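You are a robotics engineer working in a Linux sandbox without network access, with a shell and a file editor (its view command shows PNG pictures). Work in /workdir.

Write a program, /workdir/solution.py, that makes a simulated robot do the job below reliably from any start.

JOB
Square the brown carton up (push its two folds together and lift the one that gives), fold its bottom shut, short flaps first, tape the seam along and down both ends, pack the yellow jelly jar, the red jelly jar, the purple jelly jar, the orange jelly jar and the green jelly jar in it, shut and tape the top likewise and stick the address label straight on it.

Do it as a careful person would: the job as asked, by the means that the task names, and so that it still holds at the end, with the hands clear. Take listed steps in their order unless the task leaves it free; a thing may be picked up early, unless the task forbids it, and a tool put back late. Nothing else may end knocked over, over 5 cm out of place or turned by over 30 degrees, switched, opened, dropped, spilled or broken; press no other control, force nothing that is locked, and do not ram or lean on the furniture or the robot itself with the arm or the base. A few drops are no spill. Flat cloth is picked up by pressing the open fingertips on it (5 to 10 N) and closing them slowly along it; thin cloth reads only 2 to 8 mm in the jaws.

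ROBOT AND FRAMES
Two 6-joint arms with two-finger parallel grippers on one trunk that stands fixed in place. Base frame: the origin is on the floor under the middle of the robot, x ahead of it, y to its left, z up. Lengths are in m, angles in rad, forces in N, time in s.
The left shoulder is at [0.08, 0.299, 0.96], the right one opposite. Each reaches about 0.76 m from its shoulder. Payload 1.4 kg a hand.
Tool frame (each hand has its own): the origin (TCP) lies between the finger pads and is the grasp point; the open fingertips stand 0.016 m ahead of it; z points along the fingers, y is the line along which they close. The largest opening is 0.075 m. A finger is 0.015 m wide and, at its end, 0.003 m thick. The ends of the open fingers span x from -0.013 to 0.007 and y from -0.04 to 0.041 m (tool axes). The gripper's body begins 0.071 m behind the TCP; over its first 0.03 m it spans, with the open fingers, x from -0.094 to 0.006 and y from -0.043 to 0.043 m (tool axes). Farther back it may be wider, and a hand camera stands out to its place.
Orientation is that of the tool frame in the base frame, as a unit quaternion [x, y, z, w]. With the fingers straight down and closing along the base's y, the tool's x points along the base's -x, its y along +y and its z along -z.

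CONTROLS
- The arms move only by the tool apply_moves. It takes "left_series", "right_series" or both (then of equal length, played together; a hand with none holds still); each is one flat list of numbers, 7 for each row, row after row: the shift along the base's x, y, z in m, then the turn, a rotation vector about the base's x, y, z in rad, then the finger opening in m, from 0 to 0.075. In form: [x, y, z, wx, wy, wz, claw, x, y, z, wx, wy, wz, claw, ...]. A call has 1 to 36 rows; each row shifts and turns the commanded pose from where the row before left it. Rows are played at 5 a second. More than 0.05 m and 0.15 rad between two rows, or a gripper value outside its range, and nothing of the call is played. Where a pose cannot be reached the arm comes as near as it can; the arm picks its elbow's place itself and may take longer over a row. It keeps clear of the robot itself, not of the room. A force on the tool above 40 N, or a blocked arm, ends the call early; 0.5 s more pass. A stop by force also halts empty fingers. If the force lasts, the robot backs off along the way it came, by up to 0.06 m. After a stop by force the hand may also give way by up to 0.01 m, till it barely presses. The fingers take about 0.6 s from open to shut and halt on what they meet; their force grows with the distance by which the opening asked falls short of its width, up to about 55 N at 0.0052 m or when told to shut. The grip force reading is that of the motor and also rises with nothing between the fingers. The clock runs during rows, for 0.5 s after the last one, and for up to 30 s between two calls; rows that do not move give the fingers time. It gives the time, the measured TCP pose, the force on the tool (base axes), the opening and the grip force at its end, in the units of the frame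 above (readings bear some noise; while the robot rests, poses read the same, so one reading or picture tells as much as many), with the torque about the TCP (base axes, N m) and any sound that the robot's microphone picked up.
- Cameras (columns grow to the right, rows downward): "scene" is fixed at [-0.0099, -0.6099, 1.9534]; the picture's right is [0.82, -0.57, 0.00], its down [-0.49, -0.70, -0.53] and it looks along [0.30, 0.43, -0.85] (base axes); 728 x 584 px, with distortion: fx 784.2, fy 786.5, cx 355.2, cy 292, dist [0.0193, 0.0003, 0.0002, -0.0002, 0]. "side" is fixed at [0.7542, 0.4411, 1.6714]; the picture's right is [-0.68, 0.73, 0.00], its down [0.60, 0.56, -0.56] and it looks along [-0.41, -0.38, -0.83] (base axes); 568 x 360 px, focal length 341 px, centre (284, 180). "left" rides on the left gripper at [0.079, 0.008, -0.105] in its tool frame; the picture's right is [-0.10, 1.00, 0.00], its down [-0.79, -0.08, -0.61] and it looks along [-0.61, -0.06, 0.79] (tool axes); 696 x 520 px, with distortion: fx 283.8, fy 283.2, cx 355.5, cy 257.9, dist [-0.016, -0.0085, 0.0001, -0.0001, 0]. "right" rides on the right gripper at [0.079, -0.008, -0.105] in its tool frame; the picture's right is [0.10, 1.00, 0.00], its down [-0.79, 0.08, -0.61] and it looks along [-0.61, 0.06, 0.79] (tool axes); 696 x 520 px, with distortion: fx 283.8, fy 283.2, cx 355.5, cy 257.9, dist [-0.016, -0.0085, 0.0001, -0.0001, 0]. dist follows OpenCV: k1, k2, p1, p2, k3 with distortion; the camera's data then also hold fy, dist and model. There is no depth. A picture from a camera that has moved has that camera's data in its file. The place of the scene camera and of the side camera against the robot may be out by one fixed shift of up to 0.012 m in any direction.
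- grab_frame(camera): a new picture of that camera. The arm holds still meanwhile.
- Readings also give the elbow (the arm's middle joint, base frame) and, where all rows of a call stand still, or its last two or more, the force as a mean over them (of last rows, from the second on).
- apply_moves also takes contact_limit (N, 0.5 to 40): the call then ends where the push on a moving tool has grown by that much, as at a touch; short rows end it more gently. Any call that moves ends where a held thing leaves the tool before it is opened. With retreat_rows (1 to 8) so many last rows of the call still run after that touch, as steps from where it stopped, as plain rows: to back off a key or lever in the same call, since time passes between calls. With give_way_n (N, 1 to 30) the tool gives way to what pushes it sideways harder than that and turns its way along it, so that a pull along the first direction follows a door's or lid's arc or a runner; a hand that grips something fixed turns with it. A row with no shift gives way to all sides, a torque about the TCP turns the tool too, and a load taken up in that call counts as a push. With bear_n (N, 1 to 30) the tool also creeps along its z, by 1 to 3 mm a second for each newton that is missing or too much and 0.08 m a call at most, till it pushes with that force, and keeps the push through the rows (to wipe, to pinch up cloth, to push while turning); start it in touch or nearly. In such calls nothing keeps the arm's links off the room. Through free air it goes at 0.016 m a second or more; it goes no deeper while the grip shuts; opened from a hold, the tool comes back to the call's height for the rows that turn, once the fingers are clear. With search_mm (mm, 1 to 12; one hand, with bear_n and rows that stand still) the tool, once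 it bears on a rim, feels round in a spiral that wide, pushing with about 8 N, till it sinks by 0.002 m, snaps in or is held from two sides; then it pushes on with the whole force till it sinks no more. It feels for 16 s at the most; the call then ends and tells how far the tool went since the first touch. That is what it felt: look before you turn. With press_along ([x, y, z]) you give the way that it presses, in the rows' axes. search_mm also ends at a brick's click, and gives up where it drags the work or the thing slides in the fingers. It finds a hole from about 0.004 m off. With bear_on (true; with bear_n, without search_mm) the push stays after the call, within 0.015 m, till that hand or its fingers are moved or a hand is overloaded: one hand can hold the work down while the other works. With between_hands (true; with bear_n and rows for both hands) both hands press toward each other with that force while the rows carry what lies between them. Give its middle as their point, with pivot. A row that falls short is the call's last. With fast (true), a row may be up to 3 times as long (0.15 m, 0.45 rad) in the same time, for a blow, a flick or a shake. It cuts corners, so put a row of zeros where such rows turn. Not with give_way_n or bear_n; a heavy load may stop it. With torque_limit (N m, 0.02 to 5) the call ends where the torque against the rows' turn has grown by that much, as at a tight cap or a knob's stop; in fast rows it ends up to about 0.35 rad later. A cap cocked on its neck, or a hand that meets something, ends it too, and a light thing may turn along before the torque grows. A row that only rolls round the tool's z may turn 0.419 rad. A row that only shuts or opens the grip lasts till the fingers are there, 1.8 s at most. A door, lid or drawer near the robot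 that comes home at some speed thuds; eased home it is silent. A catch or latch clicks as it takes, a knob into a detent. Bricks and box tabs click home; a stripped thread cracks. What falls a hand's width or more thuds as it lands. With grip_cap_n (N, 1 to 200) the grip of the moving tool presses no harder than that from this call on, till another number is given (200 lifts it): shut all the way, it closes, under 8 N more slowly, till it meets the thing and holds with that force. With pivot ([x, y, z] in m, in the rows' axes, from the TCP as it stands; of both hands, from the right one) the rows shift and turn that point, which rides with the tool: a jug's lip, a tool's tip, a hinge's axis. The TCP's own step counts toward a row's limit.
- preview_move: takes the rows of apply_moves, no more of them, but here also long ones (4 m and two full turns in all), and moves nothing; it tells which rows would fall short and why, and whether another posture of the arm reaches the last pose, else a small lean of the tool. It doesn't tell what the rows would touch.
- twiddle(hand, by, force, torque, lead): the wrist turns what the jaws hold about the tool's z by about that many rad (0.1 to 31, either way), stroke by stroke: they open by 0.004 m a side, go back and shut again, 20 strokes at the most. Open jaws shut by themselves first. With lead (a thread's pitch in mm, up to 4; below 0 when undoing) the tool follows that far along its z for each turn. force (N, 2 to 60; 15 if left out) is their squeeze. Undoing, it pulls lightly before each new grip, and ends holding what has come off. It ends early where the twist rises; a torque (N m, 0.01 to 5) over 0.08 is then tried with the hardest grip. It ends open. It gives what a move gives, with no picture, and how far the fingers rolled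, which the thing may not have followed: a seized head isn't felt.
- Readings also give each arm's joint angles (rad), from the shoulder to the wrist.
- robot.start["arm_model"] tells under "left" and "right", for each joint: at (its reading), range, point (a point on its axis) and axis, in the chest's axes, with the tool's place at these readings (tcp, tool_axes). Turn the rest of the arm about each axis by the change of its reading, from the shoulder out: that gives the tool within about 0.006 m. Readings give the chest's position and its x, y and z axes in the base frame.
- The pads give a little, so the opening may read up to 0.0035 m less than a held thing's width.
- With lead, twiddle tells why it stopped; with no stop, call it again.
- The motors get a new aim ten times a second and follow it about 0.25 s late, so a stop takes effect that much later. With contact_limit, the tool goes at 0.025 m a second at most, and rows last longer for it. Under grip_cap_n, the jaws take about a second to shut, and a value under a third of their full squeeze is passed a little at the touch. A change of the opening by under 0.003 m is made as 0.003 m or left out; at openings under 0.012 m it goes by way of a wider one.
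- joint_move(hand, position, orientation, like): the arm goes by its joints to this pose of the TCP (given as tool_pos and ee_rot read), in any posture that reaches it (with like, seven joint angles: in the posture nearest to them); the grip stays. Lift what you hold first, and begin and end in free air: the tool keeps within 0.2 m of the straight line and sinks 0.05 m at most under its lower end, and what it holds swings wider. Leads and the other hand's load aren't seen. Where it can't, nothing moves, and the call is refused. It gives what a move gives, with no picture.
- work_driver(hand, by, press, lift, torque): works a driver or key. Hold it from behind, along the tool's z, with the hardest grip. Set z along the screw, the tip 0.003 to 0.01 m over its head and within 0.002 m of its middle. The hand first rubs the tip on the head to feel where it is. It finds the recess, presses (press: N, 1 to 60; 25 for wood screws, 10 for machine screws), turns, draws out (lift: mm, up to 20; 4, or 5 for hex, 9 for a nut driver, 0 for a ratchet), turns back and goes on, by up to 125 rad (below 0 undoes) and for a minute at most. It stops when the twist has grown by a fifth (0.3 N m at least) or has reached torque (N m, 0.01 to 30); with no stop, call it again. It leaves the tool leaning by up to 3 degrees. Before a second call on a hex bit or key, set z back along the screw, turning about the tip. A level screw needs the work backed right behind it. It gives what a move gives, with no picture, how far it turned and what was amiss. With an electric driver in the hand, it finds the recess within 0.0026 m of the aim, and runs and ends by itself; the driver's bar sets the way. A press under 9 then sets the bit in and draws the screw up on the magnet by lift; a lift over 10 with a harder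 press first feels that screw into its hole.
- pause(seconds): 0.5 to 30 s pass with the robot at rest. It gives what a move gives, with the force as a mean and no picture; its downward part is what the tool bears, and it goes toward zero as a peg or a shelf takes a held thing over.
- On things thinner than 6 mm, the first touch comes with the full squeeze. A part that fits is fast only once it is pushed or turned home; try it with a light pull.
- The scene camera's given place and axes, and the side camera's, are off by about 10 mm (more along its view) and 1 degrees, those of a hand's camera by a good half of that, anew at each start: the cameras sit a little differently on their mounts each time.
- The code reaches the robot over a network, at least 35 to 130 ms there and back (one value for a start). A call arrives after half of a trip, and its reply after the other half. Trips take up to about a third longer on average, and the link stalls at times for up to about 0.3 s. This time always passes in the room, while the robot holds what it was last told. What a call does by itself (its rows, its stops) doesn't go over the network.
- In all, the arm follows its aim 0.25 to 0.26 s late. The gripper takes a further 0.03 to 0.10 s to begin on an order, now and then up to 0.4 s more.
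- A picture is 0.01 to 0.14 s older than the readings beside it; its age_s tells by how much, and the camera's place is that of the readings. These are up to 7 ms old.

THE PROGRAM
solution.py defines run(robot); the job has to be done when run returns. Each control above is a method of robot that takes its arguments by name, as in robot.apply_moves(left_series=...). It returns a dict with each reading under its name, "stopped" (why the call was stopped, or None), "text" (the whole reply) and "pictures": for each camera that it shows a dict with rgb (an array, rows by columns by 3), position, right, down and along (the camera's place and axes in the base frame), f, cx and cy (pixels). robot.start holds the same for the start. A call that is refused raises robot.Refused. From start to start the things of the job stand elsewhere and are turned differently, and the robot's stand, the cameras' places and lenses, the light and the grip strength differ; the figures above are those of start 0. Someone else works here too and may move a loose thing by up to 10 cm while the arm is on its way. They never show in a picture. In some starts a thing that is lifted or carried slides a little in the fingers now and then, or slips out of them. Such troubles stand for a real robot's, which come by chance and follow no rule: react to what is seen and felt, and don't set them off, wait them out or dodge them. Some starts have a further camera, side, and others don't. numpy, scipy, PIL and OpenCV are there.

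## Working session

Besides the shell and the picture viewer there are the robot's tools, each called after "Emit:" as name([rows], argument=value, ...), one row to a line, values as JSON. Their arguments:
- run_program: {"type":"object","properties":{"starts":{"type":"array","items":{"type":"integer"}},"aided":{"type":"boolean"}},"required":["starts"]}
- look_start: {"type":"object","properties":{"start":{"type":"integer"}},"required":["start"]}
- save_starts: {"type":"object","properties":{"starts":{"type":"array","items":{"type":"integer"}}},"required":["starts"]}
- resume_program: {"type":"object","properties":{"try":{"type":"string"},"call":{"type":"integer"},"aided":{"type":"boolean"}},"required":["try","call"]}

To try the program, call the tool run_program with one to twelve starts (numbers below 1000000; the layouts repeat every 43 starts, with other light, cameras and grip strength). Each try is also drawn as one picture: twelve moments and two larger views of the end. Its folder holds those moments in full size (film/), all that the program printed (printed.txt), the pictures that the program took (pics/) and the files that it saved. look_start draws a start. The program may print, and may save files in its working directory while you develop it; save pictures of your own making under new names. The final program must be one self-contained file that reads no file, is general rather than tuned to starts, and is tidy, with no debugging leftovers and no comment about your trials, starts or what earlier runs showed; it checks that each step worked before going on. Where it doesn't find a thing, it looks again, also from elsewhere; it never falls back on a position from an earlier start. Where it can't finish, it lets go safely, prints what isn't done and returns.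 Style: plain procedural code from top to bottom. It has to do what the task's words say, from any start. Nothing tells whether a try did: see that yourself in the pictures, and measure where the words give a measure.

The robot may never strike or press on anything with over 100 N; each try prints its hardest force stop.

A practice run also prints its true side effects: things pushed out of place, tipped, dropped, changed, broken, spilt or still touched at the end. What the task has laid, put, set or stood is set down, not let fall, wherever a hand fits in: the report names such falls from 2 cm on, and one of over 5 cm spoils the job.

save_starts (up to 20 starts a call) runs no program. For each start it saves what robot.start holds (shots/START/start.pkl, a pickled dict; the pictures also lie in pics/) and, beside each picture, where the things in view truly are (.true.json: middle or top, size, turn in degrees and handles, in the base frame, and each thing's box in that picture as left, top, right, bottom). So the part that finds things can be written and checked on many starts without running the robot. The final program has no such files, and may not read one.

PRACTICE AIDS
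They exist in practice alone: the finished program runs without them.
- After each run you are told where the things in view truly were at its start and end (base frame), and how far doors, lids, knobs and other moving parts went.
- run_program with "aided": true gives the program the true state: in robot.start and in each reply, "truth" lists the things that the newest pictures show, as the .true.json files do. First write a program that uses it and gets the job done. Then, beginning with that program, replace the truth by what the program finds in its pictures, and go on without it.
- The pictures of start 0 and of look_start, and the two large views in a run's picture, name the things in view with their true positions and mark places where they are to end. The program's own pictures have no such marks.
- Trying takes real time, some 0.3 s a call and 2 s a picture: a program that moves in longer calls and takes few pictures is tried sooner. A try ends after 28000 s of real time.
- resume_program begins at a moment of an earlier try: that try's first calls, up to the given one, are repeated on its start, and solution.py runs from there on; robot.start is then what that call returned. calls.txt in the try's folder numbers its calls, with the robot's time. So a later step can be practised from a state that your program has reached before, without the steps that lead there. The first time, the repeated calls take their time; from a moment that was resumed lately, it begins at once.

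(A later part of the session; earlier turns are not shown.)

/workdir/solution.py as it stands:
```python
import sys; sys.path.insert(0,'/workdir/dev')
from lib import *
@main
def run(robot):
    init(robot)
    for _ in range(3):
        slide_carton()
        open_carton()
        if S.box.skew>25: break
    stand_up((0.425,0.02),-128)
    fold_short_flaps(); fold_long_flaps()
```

Emit:
run_program(starts=[17,0], aided=true)

```text
start 17: the program ran to its end; ended at 153 s after 81 calls; force stops 0; side effects: pc carton front bottom is still touched; pc carton right bottom is still touched; picture: runs/109_start17/film.png
truly, at the start (base frame, m): brown carton middle [0.445, 0.085, 0.742], turned -90.0 degrees; jelly jar middle [0.331, 0.439, 0.772], turned 65.0 degrees; brown carton inside top [0.4, 0.085, 0.818], turned -90.0 degrees; jelly jar middle [0.409, 0.342, 0.772], turned -115.0 degrees; jelly jar middle [0.426, 0.441, 0.772], turned -154.0 degrees; jelly jar middle [0.51, -0.43, 0.772], turned -110.0 degrees; jelly jar middle [0.369, -0.496, 0.772], turned 27.0 degrees; address label middle [0.54, 0.305, 0.815], turned -90.0 degrees; red tape gun middle [0.489, -0.303, 0.769], turned 5.0 degrees; parcel twine middle [0.61, -0.49, 0.778], turned -90.0 degrees; brown carton right bottom flap middle [0.36, -0.1, 0.744], turned to -0.0 degrees (shut 90.0, open 0.0); gift tag box middle [0.57, 0.535, 0.755], turned -82.0 degrees; brown carton right wall middle [0.445, -0.1, 0.744], turned to 2.0 degrees (shut 90.0, open 0.0); brown carton back bottom flap middle [0.356, -0.065, 0.751], turned to 0.0 degrees (shut 90.0, open 0.0); brown carton back wall middle [0.445, -0.065, 0.751], turned to 178.0 degrees (shut 90.0, open 0.0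); label feeder middle [0.566, 0.305, 0.777], turned -90.0 degrees
truly, at the end (base frame, m): brown carton middle [0.374, 0.075, 0.867], turned -128.0 degrees; jelly jar middle [0.331, 0.439, 0.772], turned 65.0 degrees; brown carton inside top [0.433, 0.03, 0.915], turned -128.0 degrees; jelly jar middle [0.409, 0.342, 0.772], turned -115.0 degrees; jelly jar middle [0.426, 0.441, 0.772], turned -154.0 degrees; jelly jar middle [0.51, -0.43, 0.772], turned -110.0 degrees; jelly jar middle [0.369, -0.496, 0.772], turned 27.0 degrees; address label middle [0.54, 0.305, 0.815], turned -90.0 degrees; brown carton right wall middle [0.359, -0.068, 0.871], turned to 82.2 degrees (shut 90.0, open 0.0); brown carton front bottom flap middle [0.368, 0.081, 0.955], turned to -6.1 degrees (shut 90.0, open 0.0); brown carton right bottom flap middle [0.357, -0.063, 0.956], turned to 2.5 degrees (shut 90.0, open 0.0); brown carton left bottom flap middle [0.473, 0.091, 0.942], turned to 49.5 degrees (shut 90.0, open 0.0); brown carton right top flap middle [0.362, -0.07, 0.786], turned to 0.9 degrees (shut 90.0, open 0.0); brown carton left wall middle [0.497, 0.108, 0.87], turned to 82.2 degrees (shut 90.0, open 0.0); brown carton back wall middle [0.482, -0.034, 0.874], turned to 97.8 degrees (shut 90.0, open 0.0); brown carton back bottom flap middle [0.479, -0.032, 0.963], turned to -1.4 degrees (shut 90.0, open 0.0)
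truly, parts that move: brown carton right bottom flap turns from 90 (shut) to 0 (open) degrees: -0 at the start, -1.6 to 11.5 on the way, 2.5 at the end; brown carton right wall turns from 90 (shut) to 0 (open) degrees: 2 at the start, 2 to 98.6 on the way, 82.2 at the end; brown carton back bottom flap turns from 90 (shut) to 0 (open) degrees: 0 at the start, -8 to 1.5 on the way, -1.4 at the end; brown carton back wall turns from 90 (shut) to 0 (open) degrees: 178 at the start, 70.1 to 178 on the way, 97.8 at the end; brown carton left bottom flap turns from 90 (shut) to 0 (open) degrees: 0 at the start, 0 to 98.4 on the way, 49.5 at the end; brown carton front bottom flap turns from 90 (shut) to 0 (open) degrees: 0 at the start, -8.4 to 2.1 on the way, -6.1 at the end; brown carton left wall turns from 90 (shut) to 0 (open) degrees: 2 at the start, 2 to 110 on the way, 82.2 at the end; brown carton left top flap turns from 90 (shut) to 0 (open) degrees: 0 at the start, -0.8 to 0 on the way, -0.8 at the end

start 0: the program ran to its end; ended at 139 s after 73 calls; force stops 0; side effects: pc carton right bottom is still touched; pc carton front bottom is still touched; picture: runs/109_start0/film.png
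truly, at the start (base frame, m): brown carton middle [0.471, 0.103, 0.742], turned -99.0 degrees; jelly jar middle [0.396, 0.29, 0.772], turned 55.0 degrees; brown carton inside top [0.427, 0.11, 0.818], turned -99.0 degrees; jelly jar middle [0.346, 0.448, 0.772], turned -96.0 degrees; jelly jar middle [0.46, 0.433, 0.772], turned 130.0 degrees; jelly jar middle [0.391, -0.45, 0.772], turned 171.0 degrees; jelly jar middle [0.492, -0.428, 0.772], turned 122.0 degrees; address label middle [0.542, 0.301, 0.815], turned -89.0 degrees; brown carton left bottom flap middle [0.393, 0.151, 0.748], turned to 0.0 degrees (shut 90.0, open 0.0); brown carton front bottom flap middle [0.383, 0.117, 0.742], turned to 0.0 degrees (shut 90.0, open 0.0); brown carton left wall middle [0.477, 0.138, 0.748], turned to 2.0 degrees (shut 90.0, open 0.0); label feeder middle [0.568, 0.302, 0.777], turned -89.0 degrees; red tape gun middle [0.499, -0.254, 0.769], turned 5.0 degrees; brown carton left top flap middle [0.561, 0.124, 0.748], turned to 0.0 degrees (shut 90.0, open 0.0); parcel twine middle [0.61, -0.44, 0.778], turned -90.0 degrees; brown carton front top flap middle [0.559, 0.089, 0.742], turned to 0.0 degrees (shut 90.0, open 0.0)
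truly, at the end (base frame, m): brown carton middle [0.376, 0.074, 0.866], turned -129.0 degrees; jelly jar middle [0.396, 0.29, 0.772], turned 55.0 degrees; brown carton inside top [0.434, 0.027, 0.914], turned -129.0 degrees; jelly jar middle [0.346, 0.448, 0.772], turned -96.0 degrees; jelly jar middle [0.46, 0.433, 0.772], turned 130.0 degrees; jelly jar middle [0.391, -0.45, 0.772], turned 171.0 degrees; jelly jar middle [0.492, -0.428, 0.772], turned 122.0 degrees; address label middle [0.542, 0.301, 0.815], turned -89.0 degrees; brown carton right bottom flap middle [0.372, -0.043, 0.954], turned to 6.3 degrees (shut 90.0, open 0.0); brown carton front bottom flap middle [0.37, 0.079, 0.955], turned to -5.8 degrees (shut 90.0, open 0.0); brown carton right wall middle [0.373, -0.049, 0.869], turned to 100.8 degrees (shut 90.0, open 0.0); brown carton left bottom flap middle [0.498, 0.101, 0.942], turned to 47.9 degrees (shut 90.0, open 0.0); brown carton right top flap middle [0.375, -0.051, 0.785], turned to 1.2 degrees (shut 90.0, open 0.0); brown carton left wall middle [0.514, 0.124, 0.869], turned to 100.8 degrees (shut 90.0, open 0.0); brown carton back bottom flap middle [0.512, -0.001, 0.961], turned to -9.1 degrees (shut 90.0, open 0.0); brown carton back wall middle [0.511, 0.0, 0.873], turned to 79.2 degrees (shut 90.0, open 0.0)
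truly, parts that move: brown carton left bottom flap turns from 90 (shut) to 0 (open) degrees: 0 at the start, 0 to 94 on the way, 47.9 at the end; brown carton front bottom flap turns from 90 (shut) to 0 (open) degrees: 0 at the start, -8.8 to 0.2 on the way, -5.8 at the end; brown carton left wall turns from 90 (shut) to 0 (open) degrees: 2 at the start, 2 to 108.4 on the way, 100.8 at the end; brown carton left top flap turns from 90 (shut) to 0 (open) degrees: 0 at the start, -1.3 to 0 on the way, -1.3 at the end; brown carton front top flap turns from 90 (shut) to 0 (open) degrees: 0 at the start, -0.4 to 0 on the way, -0.4 at the end; brown carton back bottom flap turns from 90 (shut) to 0 (open) degrees: 0 at the start, -12.8 to 1.5 on the way, -9.1 at the end; brown carton right bottom flap turns from 90 (shut) to 0 (open) degrees: -0 at the start, -1.6 to 9.1 on the way, 6.3 at the end; brown carton right wall turns from 90 (shut) to 0 (open) degrees: 2 at the start, 2 to 100.8 on the way, 100.8 at the end
```

```bash
cd /workdir && cat logs.sh z.sh; for s in 17 0; do echo == $s; tail -n 14 runs/109_start$s/log.txt | cut -c1-260; tail -n 8 runs/109_start$s/printed.txt | cut -c1-200; done; cat dev/lib.py dev/post.py dev/dry.py
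```

```text
#!/bin/bash
# logs of all tries of the newest run (or run $1)
P=${1:-$(ls runs | sort -V | tail -1 | cut -d_ -f1)}
for R in $(ls -d /workdir/runs/${P}_* | sort -V); do echo "== $(basename $R)"; grep -v '^/' $R/log.txt | grep -E "${G:-.}" | cut -c1-${W:-200} | tail -${N:-40}; done
#!/bin/bash
# z.sh scale file:l,t,r,b ...   (files in newest run's my/, or run/file)
R=$(ls -d /workdir/runs/* | sort -V | tail -1); python3 - $R "$@" <<'P'
import sys,glob
from PIL import Image,ImageDraw
R=sys.argv[1]; sc=float(sys.argv[2]); ims=[]
for a in sys.argv[3:]:
    f,_,b=a.partition(':')
    fs=sorted(glob.glob('/workdir/runs/'+f.split('/')[0]+'*/my/'+f.split('/')[1]+'*.png') if '/' in f else glob.glob(R+'/my/'+f+'*.png'))
    for f in fs:
        im=Image.open(f)
        if b: im=im.crop(tuple(map(int,b.split(','))))
        im=im.resize((int(im.width*sc),int(im.height*sc)),Image.LANCZOS); ImageDraw.Draw(im).text((2,2),f.split('/')[-1],fill='yellow'); ims.append(im)
x=y=h=0; pos=[]
for im in ims:
    if x and x+im.width>1500: x=0; y+=h; h=0
    pos.append((x,y)); x+=im.width; h=max(h,im.height)
o=Image.new('RGB',(max(p[0]+i.width for p,i in zip(pos,ims)),y+h))
for p,im in zip(pos,ims): o.paste(im,p)
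o.save('/workdir/v/m.png')
P
== 17
19: see 0.65 (0.410,0.022) t-0 y-89 s2 [0 0 0 0] | err[0 0 0] y0.4 t0
24: fold [ -67.5 -117. 94.3] [-0.9 -8.9 3.3] fb2
25: fold [-65.7 51. 141.7] [-2.4 -4. -0.8]
32: see 0.69 (0.410,0.042) t1 y-89 s45 [ 0 -2 -1 -1] | err[2 1 1] y0.2 t0 rw45
32: see 0.31 (0.406,0.022) t-1 y-89 s2 [ 1 -2 1 0] | err[1 -1 5] y-0.0 t0 rw45
35: see 0.72 (0.409,0.041) t1 y-88 s44 [ 1 1 0 -2] | err[1 2 2] y0.9 t0 rw45
38: flap 0.0026 55.8
48: see 0.58 (0.463,0.048) t2 y-129 s56 [ 1 4 -1 1] | err[4 1 0] y0.6 t91 rw56
55: fold 0 [-57.2 35.5 -9.8] lb98 rw87
60: see 0.51 (0.430,0.029) t1 y-128 s86 [55 2 -3 2] | err[2 3 1] y1.0 t90 lb58 rw86
70: see 0.54 (0.427,0.025) t-0 y-127 s80 [47 3 -7 -1] | err[1 1 -1] y0.7 t89 fb-8 lb50 rw81
76: fold 1 [60.5 -1.5 -8.6] bb-7 fb-8 lb50 rw99
FAIL Trouble('a flap did not fold') fold:43 < fold_short_flaps:105 < run:11 < run:103
end 81 153
== 0
12: lip 14.475501938170044 [-69. 88.5 6.5]
16: see 0.61 (0.407,0.037) t-1 y-99 s2 [0 0 0 0] | err[0 0 1] y-0.1 t0
21: fold [ -62.8 -110.1 97.5] [-0.8 -4.8 0.3] rb4
22: fold [-62.6 52.4 144.2] [ 1.4 -0.8 1.5]
29: see 0.68 (0.419,0.049) t-1 y-97 s44 [ 0 0 -1 -3] | err[0 0 0] y-0.4 t0 rw44
29: see 0.32 (0.415,0.033) t-2 y-96 s2 [ 3 0 -1 0] | err[-5 -1 3] y0.1 t0 rw44
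33: see 0.66 (0.418,0.049) t1 y-97 s44 [ 1 -1 -1 -2] | err[1 2 1] y-0.4 t0 rw44
36: flap 0.0026 54.8
46: see 0.60 (0.467,0.045) t3 y-128 s52 [-1 5 6 0] | err[-1 -4 2] y0.5 t91 rw52
53: fold 0 [-54.1 37.4 -8.2] lb94 rw87
58: see 0.54 (0.427,0.024) t0 y-128 s87 [49 1 0 -1] | err[1 0 2] y-0.8 t90 lb48 rw85
69: see 0.54 (0.422,0.019) t1 y-129 s80 [48 2 -6 -4] | err[-3 -1 2] y-0.2 t89 bb-3 fb-8 lb48 rw80
FAIL Trouble('a flap did not fold') fold:43 < fold_short_flaps:103 < run:11 < run:103
end 73 139
# dev harness: production parts + logging, resume, cached calibration
import inspect,glob,os,json,pickle,sys,hashlib,time
for _f in sorted(glob.glob('/workdir/src/*.py')): exec(compile(open(_f).read(),_f,'exec'))
from PIL import Image
np.set_printoptions(precision=3,suppress=True,linewidth=200)
L,R_=LEFT,RIGHT
class D: n=0; hist={}; tag=''; quiet=False
def log(*a):
    with open('log.txt','a') as f: print(*a,file=f)
def truth(name): return [t for t in S.reply.get('truth',[]) if t['name']==name]
def t2m(p): return S.t2m[0]@vec(*p)+S.t2m[1]
def tsum():
    o={''.join(w[0] for w in t['name'].split()[2:4]):t['now'] for t in S.reply.get('truth',[]) if 'now' in t}
    return ' '.join(f'{k}{v:.0f}' for k,v in sorted(o.items()) if k not in('bw','lw') and (abs(v)>2 or k=='rw'))
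def terr(b):
    t=truth('brown carton')
    if not t or not hasattr(S,'t2m') or 'centre' not in t[0]: return ''
    c=t2m(t[0]['centre']); e=min((b.boxes[k][0]-c for k in(6,9)),key=np.linalg.norm)
    return f"err{(e@b.axes*1000).round().astype(int)} y{(b.yaw-t[0]['yaw']-np.degrees(rotvec(S.t2m[0])[2])+90)%180-90:.1f} t{t[0]['tilt']}".replace('[ ','[')
def snap():
    D.hist[D.n]=pickle.dumps({k:v for k,v in vars(S).items() if k not in('robot','reply','views')})
    with open('hist.pkl','ab') as f: pickle.dump((D.n,D.hist[D.n]),f)
_call,_play,_look,_anchor=call,play,look,anchor
def call(name,**a):
    snap(); r=_call(name,**a); D.n+=1
    if name=='grab_frame':
        p=r['pictures'][a['camera']]; os.makedirs('my',exist_ok=True); Image.fromarray(p['rgb']).save(f"my/{D.n:03d}_{a['camera']}.png")
    return r
def show(hs,tag=''):
    r=S.reply; out=f"#{D.n} [{r['time_s']:.0f}] {tag} "
    for h in hs:
        p,R=where(h); c,Rc=S.aim[h][:2]
        out+=f"{h[0].upper()}{p} e{((p-c)*1000).round().astype(int)} r{np.degrees(np.linalg.norm(rotvec(R@Rc.T))):.0f} F{np.round(force(h)).astype(int)} o{opening(h)*1000:.0f} g{r[h+'_gripper_force']:.0f} "
    if r['stopped']: out+=' STOP '+str(r['stopped'])[:80]
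    for k in r:
        if 'reach' in k or 'leant' in k or 'sound' in k or 'hear' in k: out+=f' {k[:60] if 'leant' in k else k[:24]}:{str(r[k])[:90]}'
    log(' '.join(out.split()).replace('[ ','['))
def caller(): return [f.function for f in inspect.stack(0)[2:] if f.function not in('move','move_both','go','shift','steer','<listcomp>')][0][:12]
def play(rows,**kw):
    for h,v in rows.items():
        m=min(v,key=lambda w:reserve(h,*w[:2]))
        if reserve(h,*m[:2])<0: log('  !reserve',h,round(reserve(h,*m[:2]),2),motor_angles(h,*m[:2])[0].round(2))
        if reserve(h,*m[:2])<-0.08: raise Trouble('reach')
    r=_play(rows,**kw)
    pickle.dump((D.n,S.command,{k:v for k,v in S.reply.items() if k!='pictures'},caller()),open('replies.pkl','ab'))
    if not D.quiet or r or any('reach' in k or 'leant' in k for k in S.reply): show(rows,caller())
    return r
def note(*a): log(f'{D.n}:',' '.join(' '.join(str(x.round(1) if isinstance(x,np.ndarray) and abs(x).max()>1 else x) for x in a).split()).replace('np.float64',''))
def look(hand,picture=None):
    v=_look(hand,picture)
    v['file']=os.path.abspath(f'my/{D.n:03d}_{hand}')
    if picture is None: pickle.dump({k:x for k,x in v.items() if k not in('rgb','smooth','free')},open(f"my/{D.n:03d}_{hand}.pkl",'wb'))
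    return v
grab=look
def revive(V):
    S.held=getattr(S,'held',{h:balls() for h in HANDS})
    for i,v in enumerate(V):
        v['smooth']=cv2.GaussianBlur(v['rgb'].astype(np.float32),(0,0),0.7); v.setdefault('claw',0.075)
        if 'other arm' in v: v['arms']=v['other arm']
        if 'arms' not in v:
            o=V[i^1] if len(V)==20 else None; v['arms']=arm_balls(o['hand'],o['joints']+S.errors[o['hand']][:6],0.075) if o else balls()
        v['free']=free_pixels(v)
    return V
def lean(V): return [{k:x for k,x in v.items() if k not in('smooth','free')} for v in V]
_follow=follow_carton
def follow_carton(views,box,*spread):
    t0=time.time(); b,sc=_follow(views,box,*spread)
    pickle.dump(([v['file'] for v in views],box,spread,b,S.reply.get('truth',[]),getattr(S,'t2m',None)),open(f'my/{D.n:03d}_track.pkl','wb'))
    note(f'see {sc:.2f} ({b.middle[0]:.3f},{b.middle[1]:.3f}) t{(b.table-S.table)*1000:.0f} y{b.yaw:.0f} s{b.skew:.0f}',b.flaps.round().astype(int),'|',terr(b),tsum())
    return b,sc
_calibrate=calibrate
def calibrate():
    f=S.cache
    if os.path.exists(f):
        e,S.doubt,S.points,V=pickle.load(open(f,'rb')); S.errors.update(e); S.aim={h:(*where(h),WIDE,NO_PUSH) for h in HANDS}; return revive(V)
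    V=_calibrate(); pickle.dump((S.errors,S.doubt,S.points,lean(V)),open(f,'wb')); return V
def init(robot,src=None,n=None):
    begin(robot); D.n=0; D.hist={}; D.quiet=True
    if src:
        src=glob.glob(f'/workdir/runs/{src}*')[0]; f=open(src+'/hist.pkl','rb')
        try:
            while 1: k,v=pickle.load(f); D.hist[k]=v
        except EOFError: pass
        with open('hist.pkl','wb') as g:
            for k in D.hist:
                if k<n: pickle.dump((k,D.hist[k]),g)
        vars(S).update(pickle.loads(D.hist[n])); S.trim={h:v.copy() for h,v in S.trim.items()}; D.n=n; return
    key=hashlib.md5(repr([robot.start['left_tool_pos'],robot.start['right_tool_pos'],robot.start['pictures']['left']['f']]).encode()).hexdigest()[:8]
    os.makedirs('/workdir/cache',exist_ok=True); S.cache=f'/workdir/cache/{key}.pkl'; log(os.getcwd(),key); f=S.cache+'2'
    if os.path.exists(f):
        vars(S).update(pickle.load(open(f,'rb'))); S.aim={h:(*where(h),WIDE,NO_PUSH) for h in HANDS}; rest(*HANDS)
    else:
        T0=robot.start.get('truth',[]); n0=note; globals()['note']=lambda *a:None; survey(); globals()['note']=n0
        P=np.array([t['centre'] for t in T0 if t['name'] in('jelly jar','address label') and 'centre' in t])
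        if len(P)>2:
            M=np.array([t.p+EZ*0.032*(n!=LABEL) for n,t in S.things.items() if n!=GUN]); Q=M[cdist(P,M).argmin(1)]
            a,b=P-P.mean(0),Q-Q.mean(0); A=rot_z(np.arctan2(np.cross(a,b)[:,2].sum(),(a*b)[:,:2].sum())); S.t2m=(A,Q.mean(0)-A@P.mean(0))
        pickle.dump({k:getattr(S,k) for k in('errors','box','things','table','t2m') if hasattr(S,k)},open(f,'wb'))
def tip(p,R,off=(0,0,0.016)): return np.array(p)-R@np.array(off)
T=0.7345
def main(f):
    def run(robot):
        try: f(robot)
        except BaseException:
            import traceback; e=sys.exc_info(); log('FAIL',repr(e[1])[:300],' < '.join(f'{f.name}:{f.lineno}' for f in traceback.extract_tb(e[2])[::-1]))
        finally: snap(); log('end',D.n,round(S.reply['time_s']))
    return run
def why(hand,ws,boxes=(),others=balls()):
    "per waypoint: reserve(joint) and least gaps in mm (ball index)"
    o=[]
    for w in ws:
        q,st=motor_angles(hand,*w[:2]); m=np.minimum(q-JOINT_LOW,JOINT_HIGH-q); g=pose_balls(hand,w); s=f'r{reserve(hand,*w[:2]):.2f}j{m.argmin() if m.min()<8*st else "S"}'
        for n,a in (('T',([slab(S.table)],balls())),('R',(ROBOT_BOXES,balls())),('B',(boxes,balls())),('O',([],others))):
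            d=gaps(g,*a)
            if d.min()<0.02: k=(d/np.minimum(0.4*g[:,3],0.01)).argmin(); s+=f' {n}{d[k]*1000:.0f}#{k}'
        o.append(s)
    return ' | '.join(o)
"post.py RUN(e.g. 105_start17 or - for newest) from to : tips in the carton's frame (mm), miss from aim, forces, truth per call"
import sys; sys.path.insert(0,'/workdir/dev')
from lib import *
def stream(f):
    f=open(f,'rb')
    try:
        while 1: yield pickle.load(f)
    except EOFError: pass
def opened(r):
    r=sorted(glob.glob('/workdir/runs/'+('' if r=='-' else r)+'*'))[-1]
    return r,dict(stream(r+'/hist.pkl')),{x[0]:x[2:] for x in stream(r+'/replies.pkl')}
def state(H,P,n):
    vars(S).update(pickle.loads(H[n])); S.reply=P[max(k for k in P if k<=n)][0]
if __name__=='__main__':
    r,H,P=opened(sys.argv[1]); last={}
    for n in range(int(sys.argv[2]),int(sys.argv[3])+1):
        if n not in P or n not in H: continue
        state(H,P,n); o=f"{n} {P[n][1] if len(P[n])>1 else ''} "; b=ground(S.box) if S.box.stance[2,2]<.5 and not os.environ.get('B') else S.box
        for h in HANDS:
            p,R=where(h); t=tip_in(b,h); a=(S.aim[h][0]+S.aim[h][1]@TIP-b.middle)@b.axes
            if h not in last or np.linalg.norm(p-last[h])>0.0007: o+=f"{h[0].upper()}{(t*1e3).round().astype(int)} e{((t-a)*1e3).round().astype(int)} r{np.degrees(np.linalg.norm(rotvec(R@S.aim[h][1].T))):.0f} F{(force(h)@b.axes).round().astype(int)} o{opening(h)*1e3:.0f} "
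            last[h]=p
        print(' '.join((o+'| '+terr(S.box)+' '+tsum()+(' STOP' if S.reply['stopped'] else '')+' '+str(S.reply.get('heard',''))).split()).replace('[ ','['))
"dry run of solution.py on a kinematic stand-in: catches reach problems and typos"
import sys,os,pickle,glob,shutil,re
os.makedirs('/tmp/dry/my',exist_ok=True); os.chdir('/tmp/dry'); [os.remove(f) for f in glob.glob('*.*')]
sys.path.insert(0,'/workdir/dev'); import lib; from lib import *
class Fake:
    class Refused(Exception): pass
    def __init__(s,n):
        s.start=pickle.load(open(f'/workdir/shots/{n}/start.pkl','rb')); s.r=dict(s.start); s.t=0; s.pics=s.start['pictures']; s.r.pop('pictures'); s.r['truth']=[]; s.r['stopped']=None; s.r['heard']='rip snap'
    def sync(s):
        for h in HANDS:
            p,R=S.command[h]; q=inverse(h,p,R)[0]
            if S.aim[h][3].any() or S.load[h][0]: q=q-torques(h,q,S.aim[h][3])/STIFFNESS
            k=SIDE[h]; p,R=forward(h,q)
            s.r[h+'_joint angles']=[-k*q[0],q[1],0,q[2],q[3],k*q[4]+np.pi/2,-k*q[5]]; s.r[h+'_tool_pos']=p.tolist(); s.r[h+'_ee_rot']=Rotation.from_matrix(R).as_quat().tolist(); s.r[h+'_opening']=S.aim[h][2]; S.joints[h]=q
        S.reply=s.r
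    def apply_moves(s,**k): s.r['time_s']+=0.5+max(len(v) for n,v in k.items() if 'series' in n)/35; return s.r
    def joint_move(s,**k): return s.r
    def pause(s,**k): return s.r
    def grab_frame(s,camera): return {**s.r,'pictures':{camera:s.pics[camera]}}
F=Fake(os.environ.get("START",17)); _p=lib._play; W={}
def _play(rows,**k):
    fn=[f.function for f in inspect.stack(0)[2:] if f.function not in('move','move_both','go','shift','settle','play')][0]
    for h,v in rows.items():
        for i in list(range(0,len(v),3))+[len(v)-1]:
            o=rows[OTHER[h]][i] if OTHER[h] in rows else S.aim[OTHER[h]]; g=pose_balls(h,v[i])
            m=W.setdefault((fn,h[0]),[9]*4)
            for j,x in enumerate((reserve(h,*v[i][:2]),gaps(g,ROBOT_BOXES).min(),gaps(g,[],pose_balls(OTHER[h],o)).min(),gaps(g,thing_boxes()).min())): m[j]=min(m[j],x)
    r=_p(rows,**k); F.sync(); return r
lib._play=_play; _i=lib.init
def init(*a,**k): _i(*a,**k); F.sync()
lib.init=init
lib._call=lambda name,**a: getattr(F,name)(**a)
lib.call=lib._call; lib.snap=lambda:None
lib.follow_carton=lambda v,b,*a:(b,0.7+b.skew*1e-3); _pin=lib.pin_lip; lib.pin_lip=lambda *a:_pin(*a) or True
lib.see_carton=lambda *a,**k:None; lib.holds=lambda *a:True; lib.see_thing=lambda *a,**k:0.0
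def report(): return ' '.join(f"{f}.{h}[{'r%.2f '%m[0]*int(m[0]<0.15)}{'R%.0f '%(m[1]*1e3)*int(m[1]<0)}{'O%.0f '%(m[2]*1e3)*int(m[2]<0)}{'B%.0f'%(m[3]*1e3)*int(m[3]<0.003)}]" for (f,h),m in W.items() if m[0]<0.15 or min(m[1:3])<0 or m[3]<0.003)
if __name__=='__main__':
    g={}; exec(open(sys.argv[1] if len(sys.argv)>1 else '/workdir/solution.py').read(),g); g['run'](F)
    t=open('log.txt').read() if os.path.exists('log.txt') else ''
    print(t if os.environ.get('V') else '\n'.join([l for l in t.split('\n') if '!' in l or 'FAIL' in l or l[:3]=='end'][-6:])); print(report())
```

```bash
cd /workdir && python3 dev/post.py 109_start17 56 81; echo; python3 dev/post.py 109_start0 54 73; tail -n 12 runs/109_start0/calls.txt | cut -c1-220
```

```text
56 unfold L[-79 20 41] e[1 0 -6] r1 F[1 -1 -2] o0 R[18 76 48] e[-2 -1 6] r1 F[1 -1 -1] o3 | err[13 5 1] y0.6 t90 lb58 rw86
57 fold_short_f L[-79 19 95] e[2 -1 -4] r0 F[2 -4 -2] o0 | err[13 5 0] y0.6 t90 lb58 rw86
62 travel L[-52 -89 98] e[-2 0 -2] r1 F[-1 3 2] o40 | err[1 2 1] y1.0 t90 lb57 rw86
63 pinch_flap L[-51 -81 52] e[-1 0 2] r1 F[-2 0 2] o40 | err[1 2 1] y1.0 t90 lb57 rw86
64 pinch_flap L[-52 -84 50] e[-2 -3 0] r1 F[0 -1 0] o3 R[25 79 49] e[-2 0 6] r1 F[1 0 0] o3 | err[2 2 1] y-0.0 t90 fb-8 lb50 rw85
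65 ease | err[3 1 1] y-0.0 t90 fb-8 lb50 rw85
66 let_go_of_fl R[25 79 48] e[-1 0 5] r1 F[0 0 1] o20 | err[2 0 1] y-0.0 t89 fb-8 lb50 rw81
67 let_go_of_fl R[52 78 88] e[-2 -1 -4] r0 F[0 0 -2] o20 | err[2 0 0] y-0.0 t89 fb-8 lb50 rw81
71 travel L[-58 -84 51] e[-1 -4 0] r1 F[0 -1 1] o3 R[135 -7 63] e[-1 3 3] r0 F[0 1 3] o0 | err[1 1 -1] y0.7 t89 fb-8 lb50 rw81
72 fold R[113 -9 55] e[4 1 -3] r1 F[4 -1 -2] o0 | err[1 1 -1] y0.7 t89 fb-8 lb50 rw81
73 fold L[-57 -84 52] e[-1 -4 1] r1 F[-3 1 2] o3 R[89 -9 49] e[3 1 -5] r1 F[6 -2 -1] o0 | err[1 1 -1] y0.7 t89 fb-8 lb50 rb12 rw94
74 fold L[-61 -88 51] e[-5 -8 -1] r2 F[-4 1 0] o3 R[87 -9 12] e[22 1 -27] r6 F[8 -1 0] o0 | err[9 4 1] y-0.3 t88 bb-4 fb-6 lb50 rb7 rw96
75 fold L[-67 -91 51] e[-10 -10 -1] r3 F[-3 -1 0] o3 R[78 -7 -8] e[26 3 -24] r7 F[9 1 5] o0 | err[16 7 0] y-3.3 t90 bb-6 fb-8 lb50 rw98
76 fold L[-76 -93 53] e[-20 -13 2] r6 F[-6 -2 -1] o3 R[61 -1 -9] e[12 9 1] r3 F[10 0 14] o0 | err[28 8 -1] y-6.3 t90 bb-7 fb-8 lb50 rw99
77 unfold L[-71 -88 54] e[-15 -8 2] r4 F[-1 -1 0] o3 R[94 -2 31] e[2 -2 -7] r1 F[-1 -1 -2] o0 | err[19 2 -2] y-2.3 t88 fb-6 lb50 rw82
78 fold L[-70 -88 54] e[-14 -8 2] r3 F[-1 0 -1] o3 R[95 -2 12] e[4 -2 -5] r2 F[2 -1 2] o0 | err[18 1 -2] y-2.3 t86 fb-5 lb50 rw83
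79 fold L[-67 -86 52] e[-10 -5 0] r2 F[-3 1 1] o3 R[99 -3 0] e[10 -3 -14] r3 F[1 0 1] o0 | err[15 -1 -1] y-1.3 t86 fb-5 lb50 rw83
80 fold L[-66 -85 51] e[-10 -5 -1] r2 F[-1 0 -1] o3 R[98 -1 -4] e[13 -1 -14] r4 F[1 2 4] o0 | err[13 -1 0] y-1.3 t87 fb-6 lb50 rw84
81 fold L[-65 -85 50] e[-8 -5 -1] r2 F[-2 -1 -2] o3 R[111 -4 -33] e[28 -4 -38] r9 F[0 0 0] o0 | err[10 -2 0] y-1.3 t87 fb-6 lb50 rb2 rw82

54 unfold L[-79 19 42] e[1 -1 -5] r1 F[-2 5 0] o0 R[15 73 47] e[1 -2 5] r1 F[2 0 2] o3 | err[5 2 5] y-0.5 t90 lb48 rw87
55 fold_short_f L[-80 21 97] e[0 1 -4] r0 F[1 -2 -1] o0 | err[10 3 2] y-0.5 t90 lb48 rw85
60 travel L[-51 -90 100] e[-1 -1 0] r1 F[0 2 1] o40 | err[1 0 2] y-0.8 t90 lb48 rw85
61 pinch_flap L[-51 -81 54] e[-1 -1 4] r1 F[0 0 0] o40 | err[1 0 2] y-0.8 t90 lb48 rw85
62 settle L[-50 -82 48] e[0 -1 -2] r1 F[-1 0 -1] o40 | err[1 0 2] y-0.8 t90 lb48 rw85
63 pinch_flap L[-50 -81 48] e[0 0 -2] r0 F[0 -1 0] o3 | err[0 -1 2] y0.2 t90 fb-9 lb48 rw85
64 ease R[18 77 52] e[-1 -1 6] r1 F[3 -2 -1] o3 | err[0 -1 2] y0.2 t90 fb-9 lb48 rw86
65 let_go_of_fl R[17 78 51] e[-2 0 6] r1 F[0 0 1] o20 | err[0 -1 2] y0.2 t89 bb-3 fb-8 lb48 rw80
66 let_go_of_fl R[52 76 84] e[-2 -2 -4] r0 F[3 -2 -3] o20 | err[0 -1 2] y0.2 t89 bb-3 fb-8 lb48 rw80
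70 travel R[139 -8 59] e[1 2 -1] r0 F[2 0 -2] o0 | err[-3 0 2] y-0.2 t89 bb-3 fb-8 lb48 rw80
71 fold R[114 -9 56] e[3 1 -3] r1 F[4 -1 -3] o0 | err[-3 0 2] y-0.2 t89 bb-3 fb-8 lb48 rw80
72 fold R[90 -10 47] e[3 0 -7] r1 F[4 0 0] o0 | err[-4 1 2] y0.8 t88 bb-3 fb-7 lb48 rb9 rw95
73 fold L[-56 -84 48] e[0 -3 -2] r1 F[-4 -1 2] o3 R[90 -8 9] e[25 2 -31] r8 F[5 1 3] o0 | err[-4 2 2] y-0.2 t88 bb-9 fb-6 lb48 rb6 rw101
62 122.2 s apply_moves
63 123.8 s apply_moves
64 124.7 s apply_moves
65 126.1 s apply_moves
66 127.5 s apply_moves
67 127.5 s grab_frame
68 127.9 s grab_frame
69 128.3 s grab_frame
70 135.1 s apply_moves
71 136.4 s apply_moves
72 137.8 s apply_moves
73 139.3 s apply_moves
```

View /workdir/runs/109_start17/film.png

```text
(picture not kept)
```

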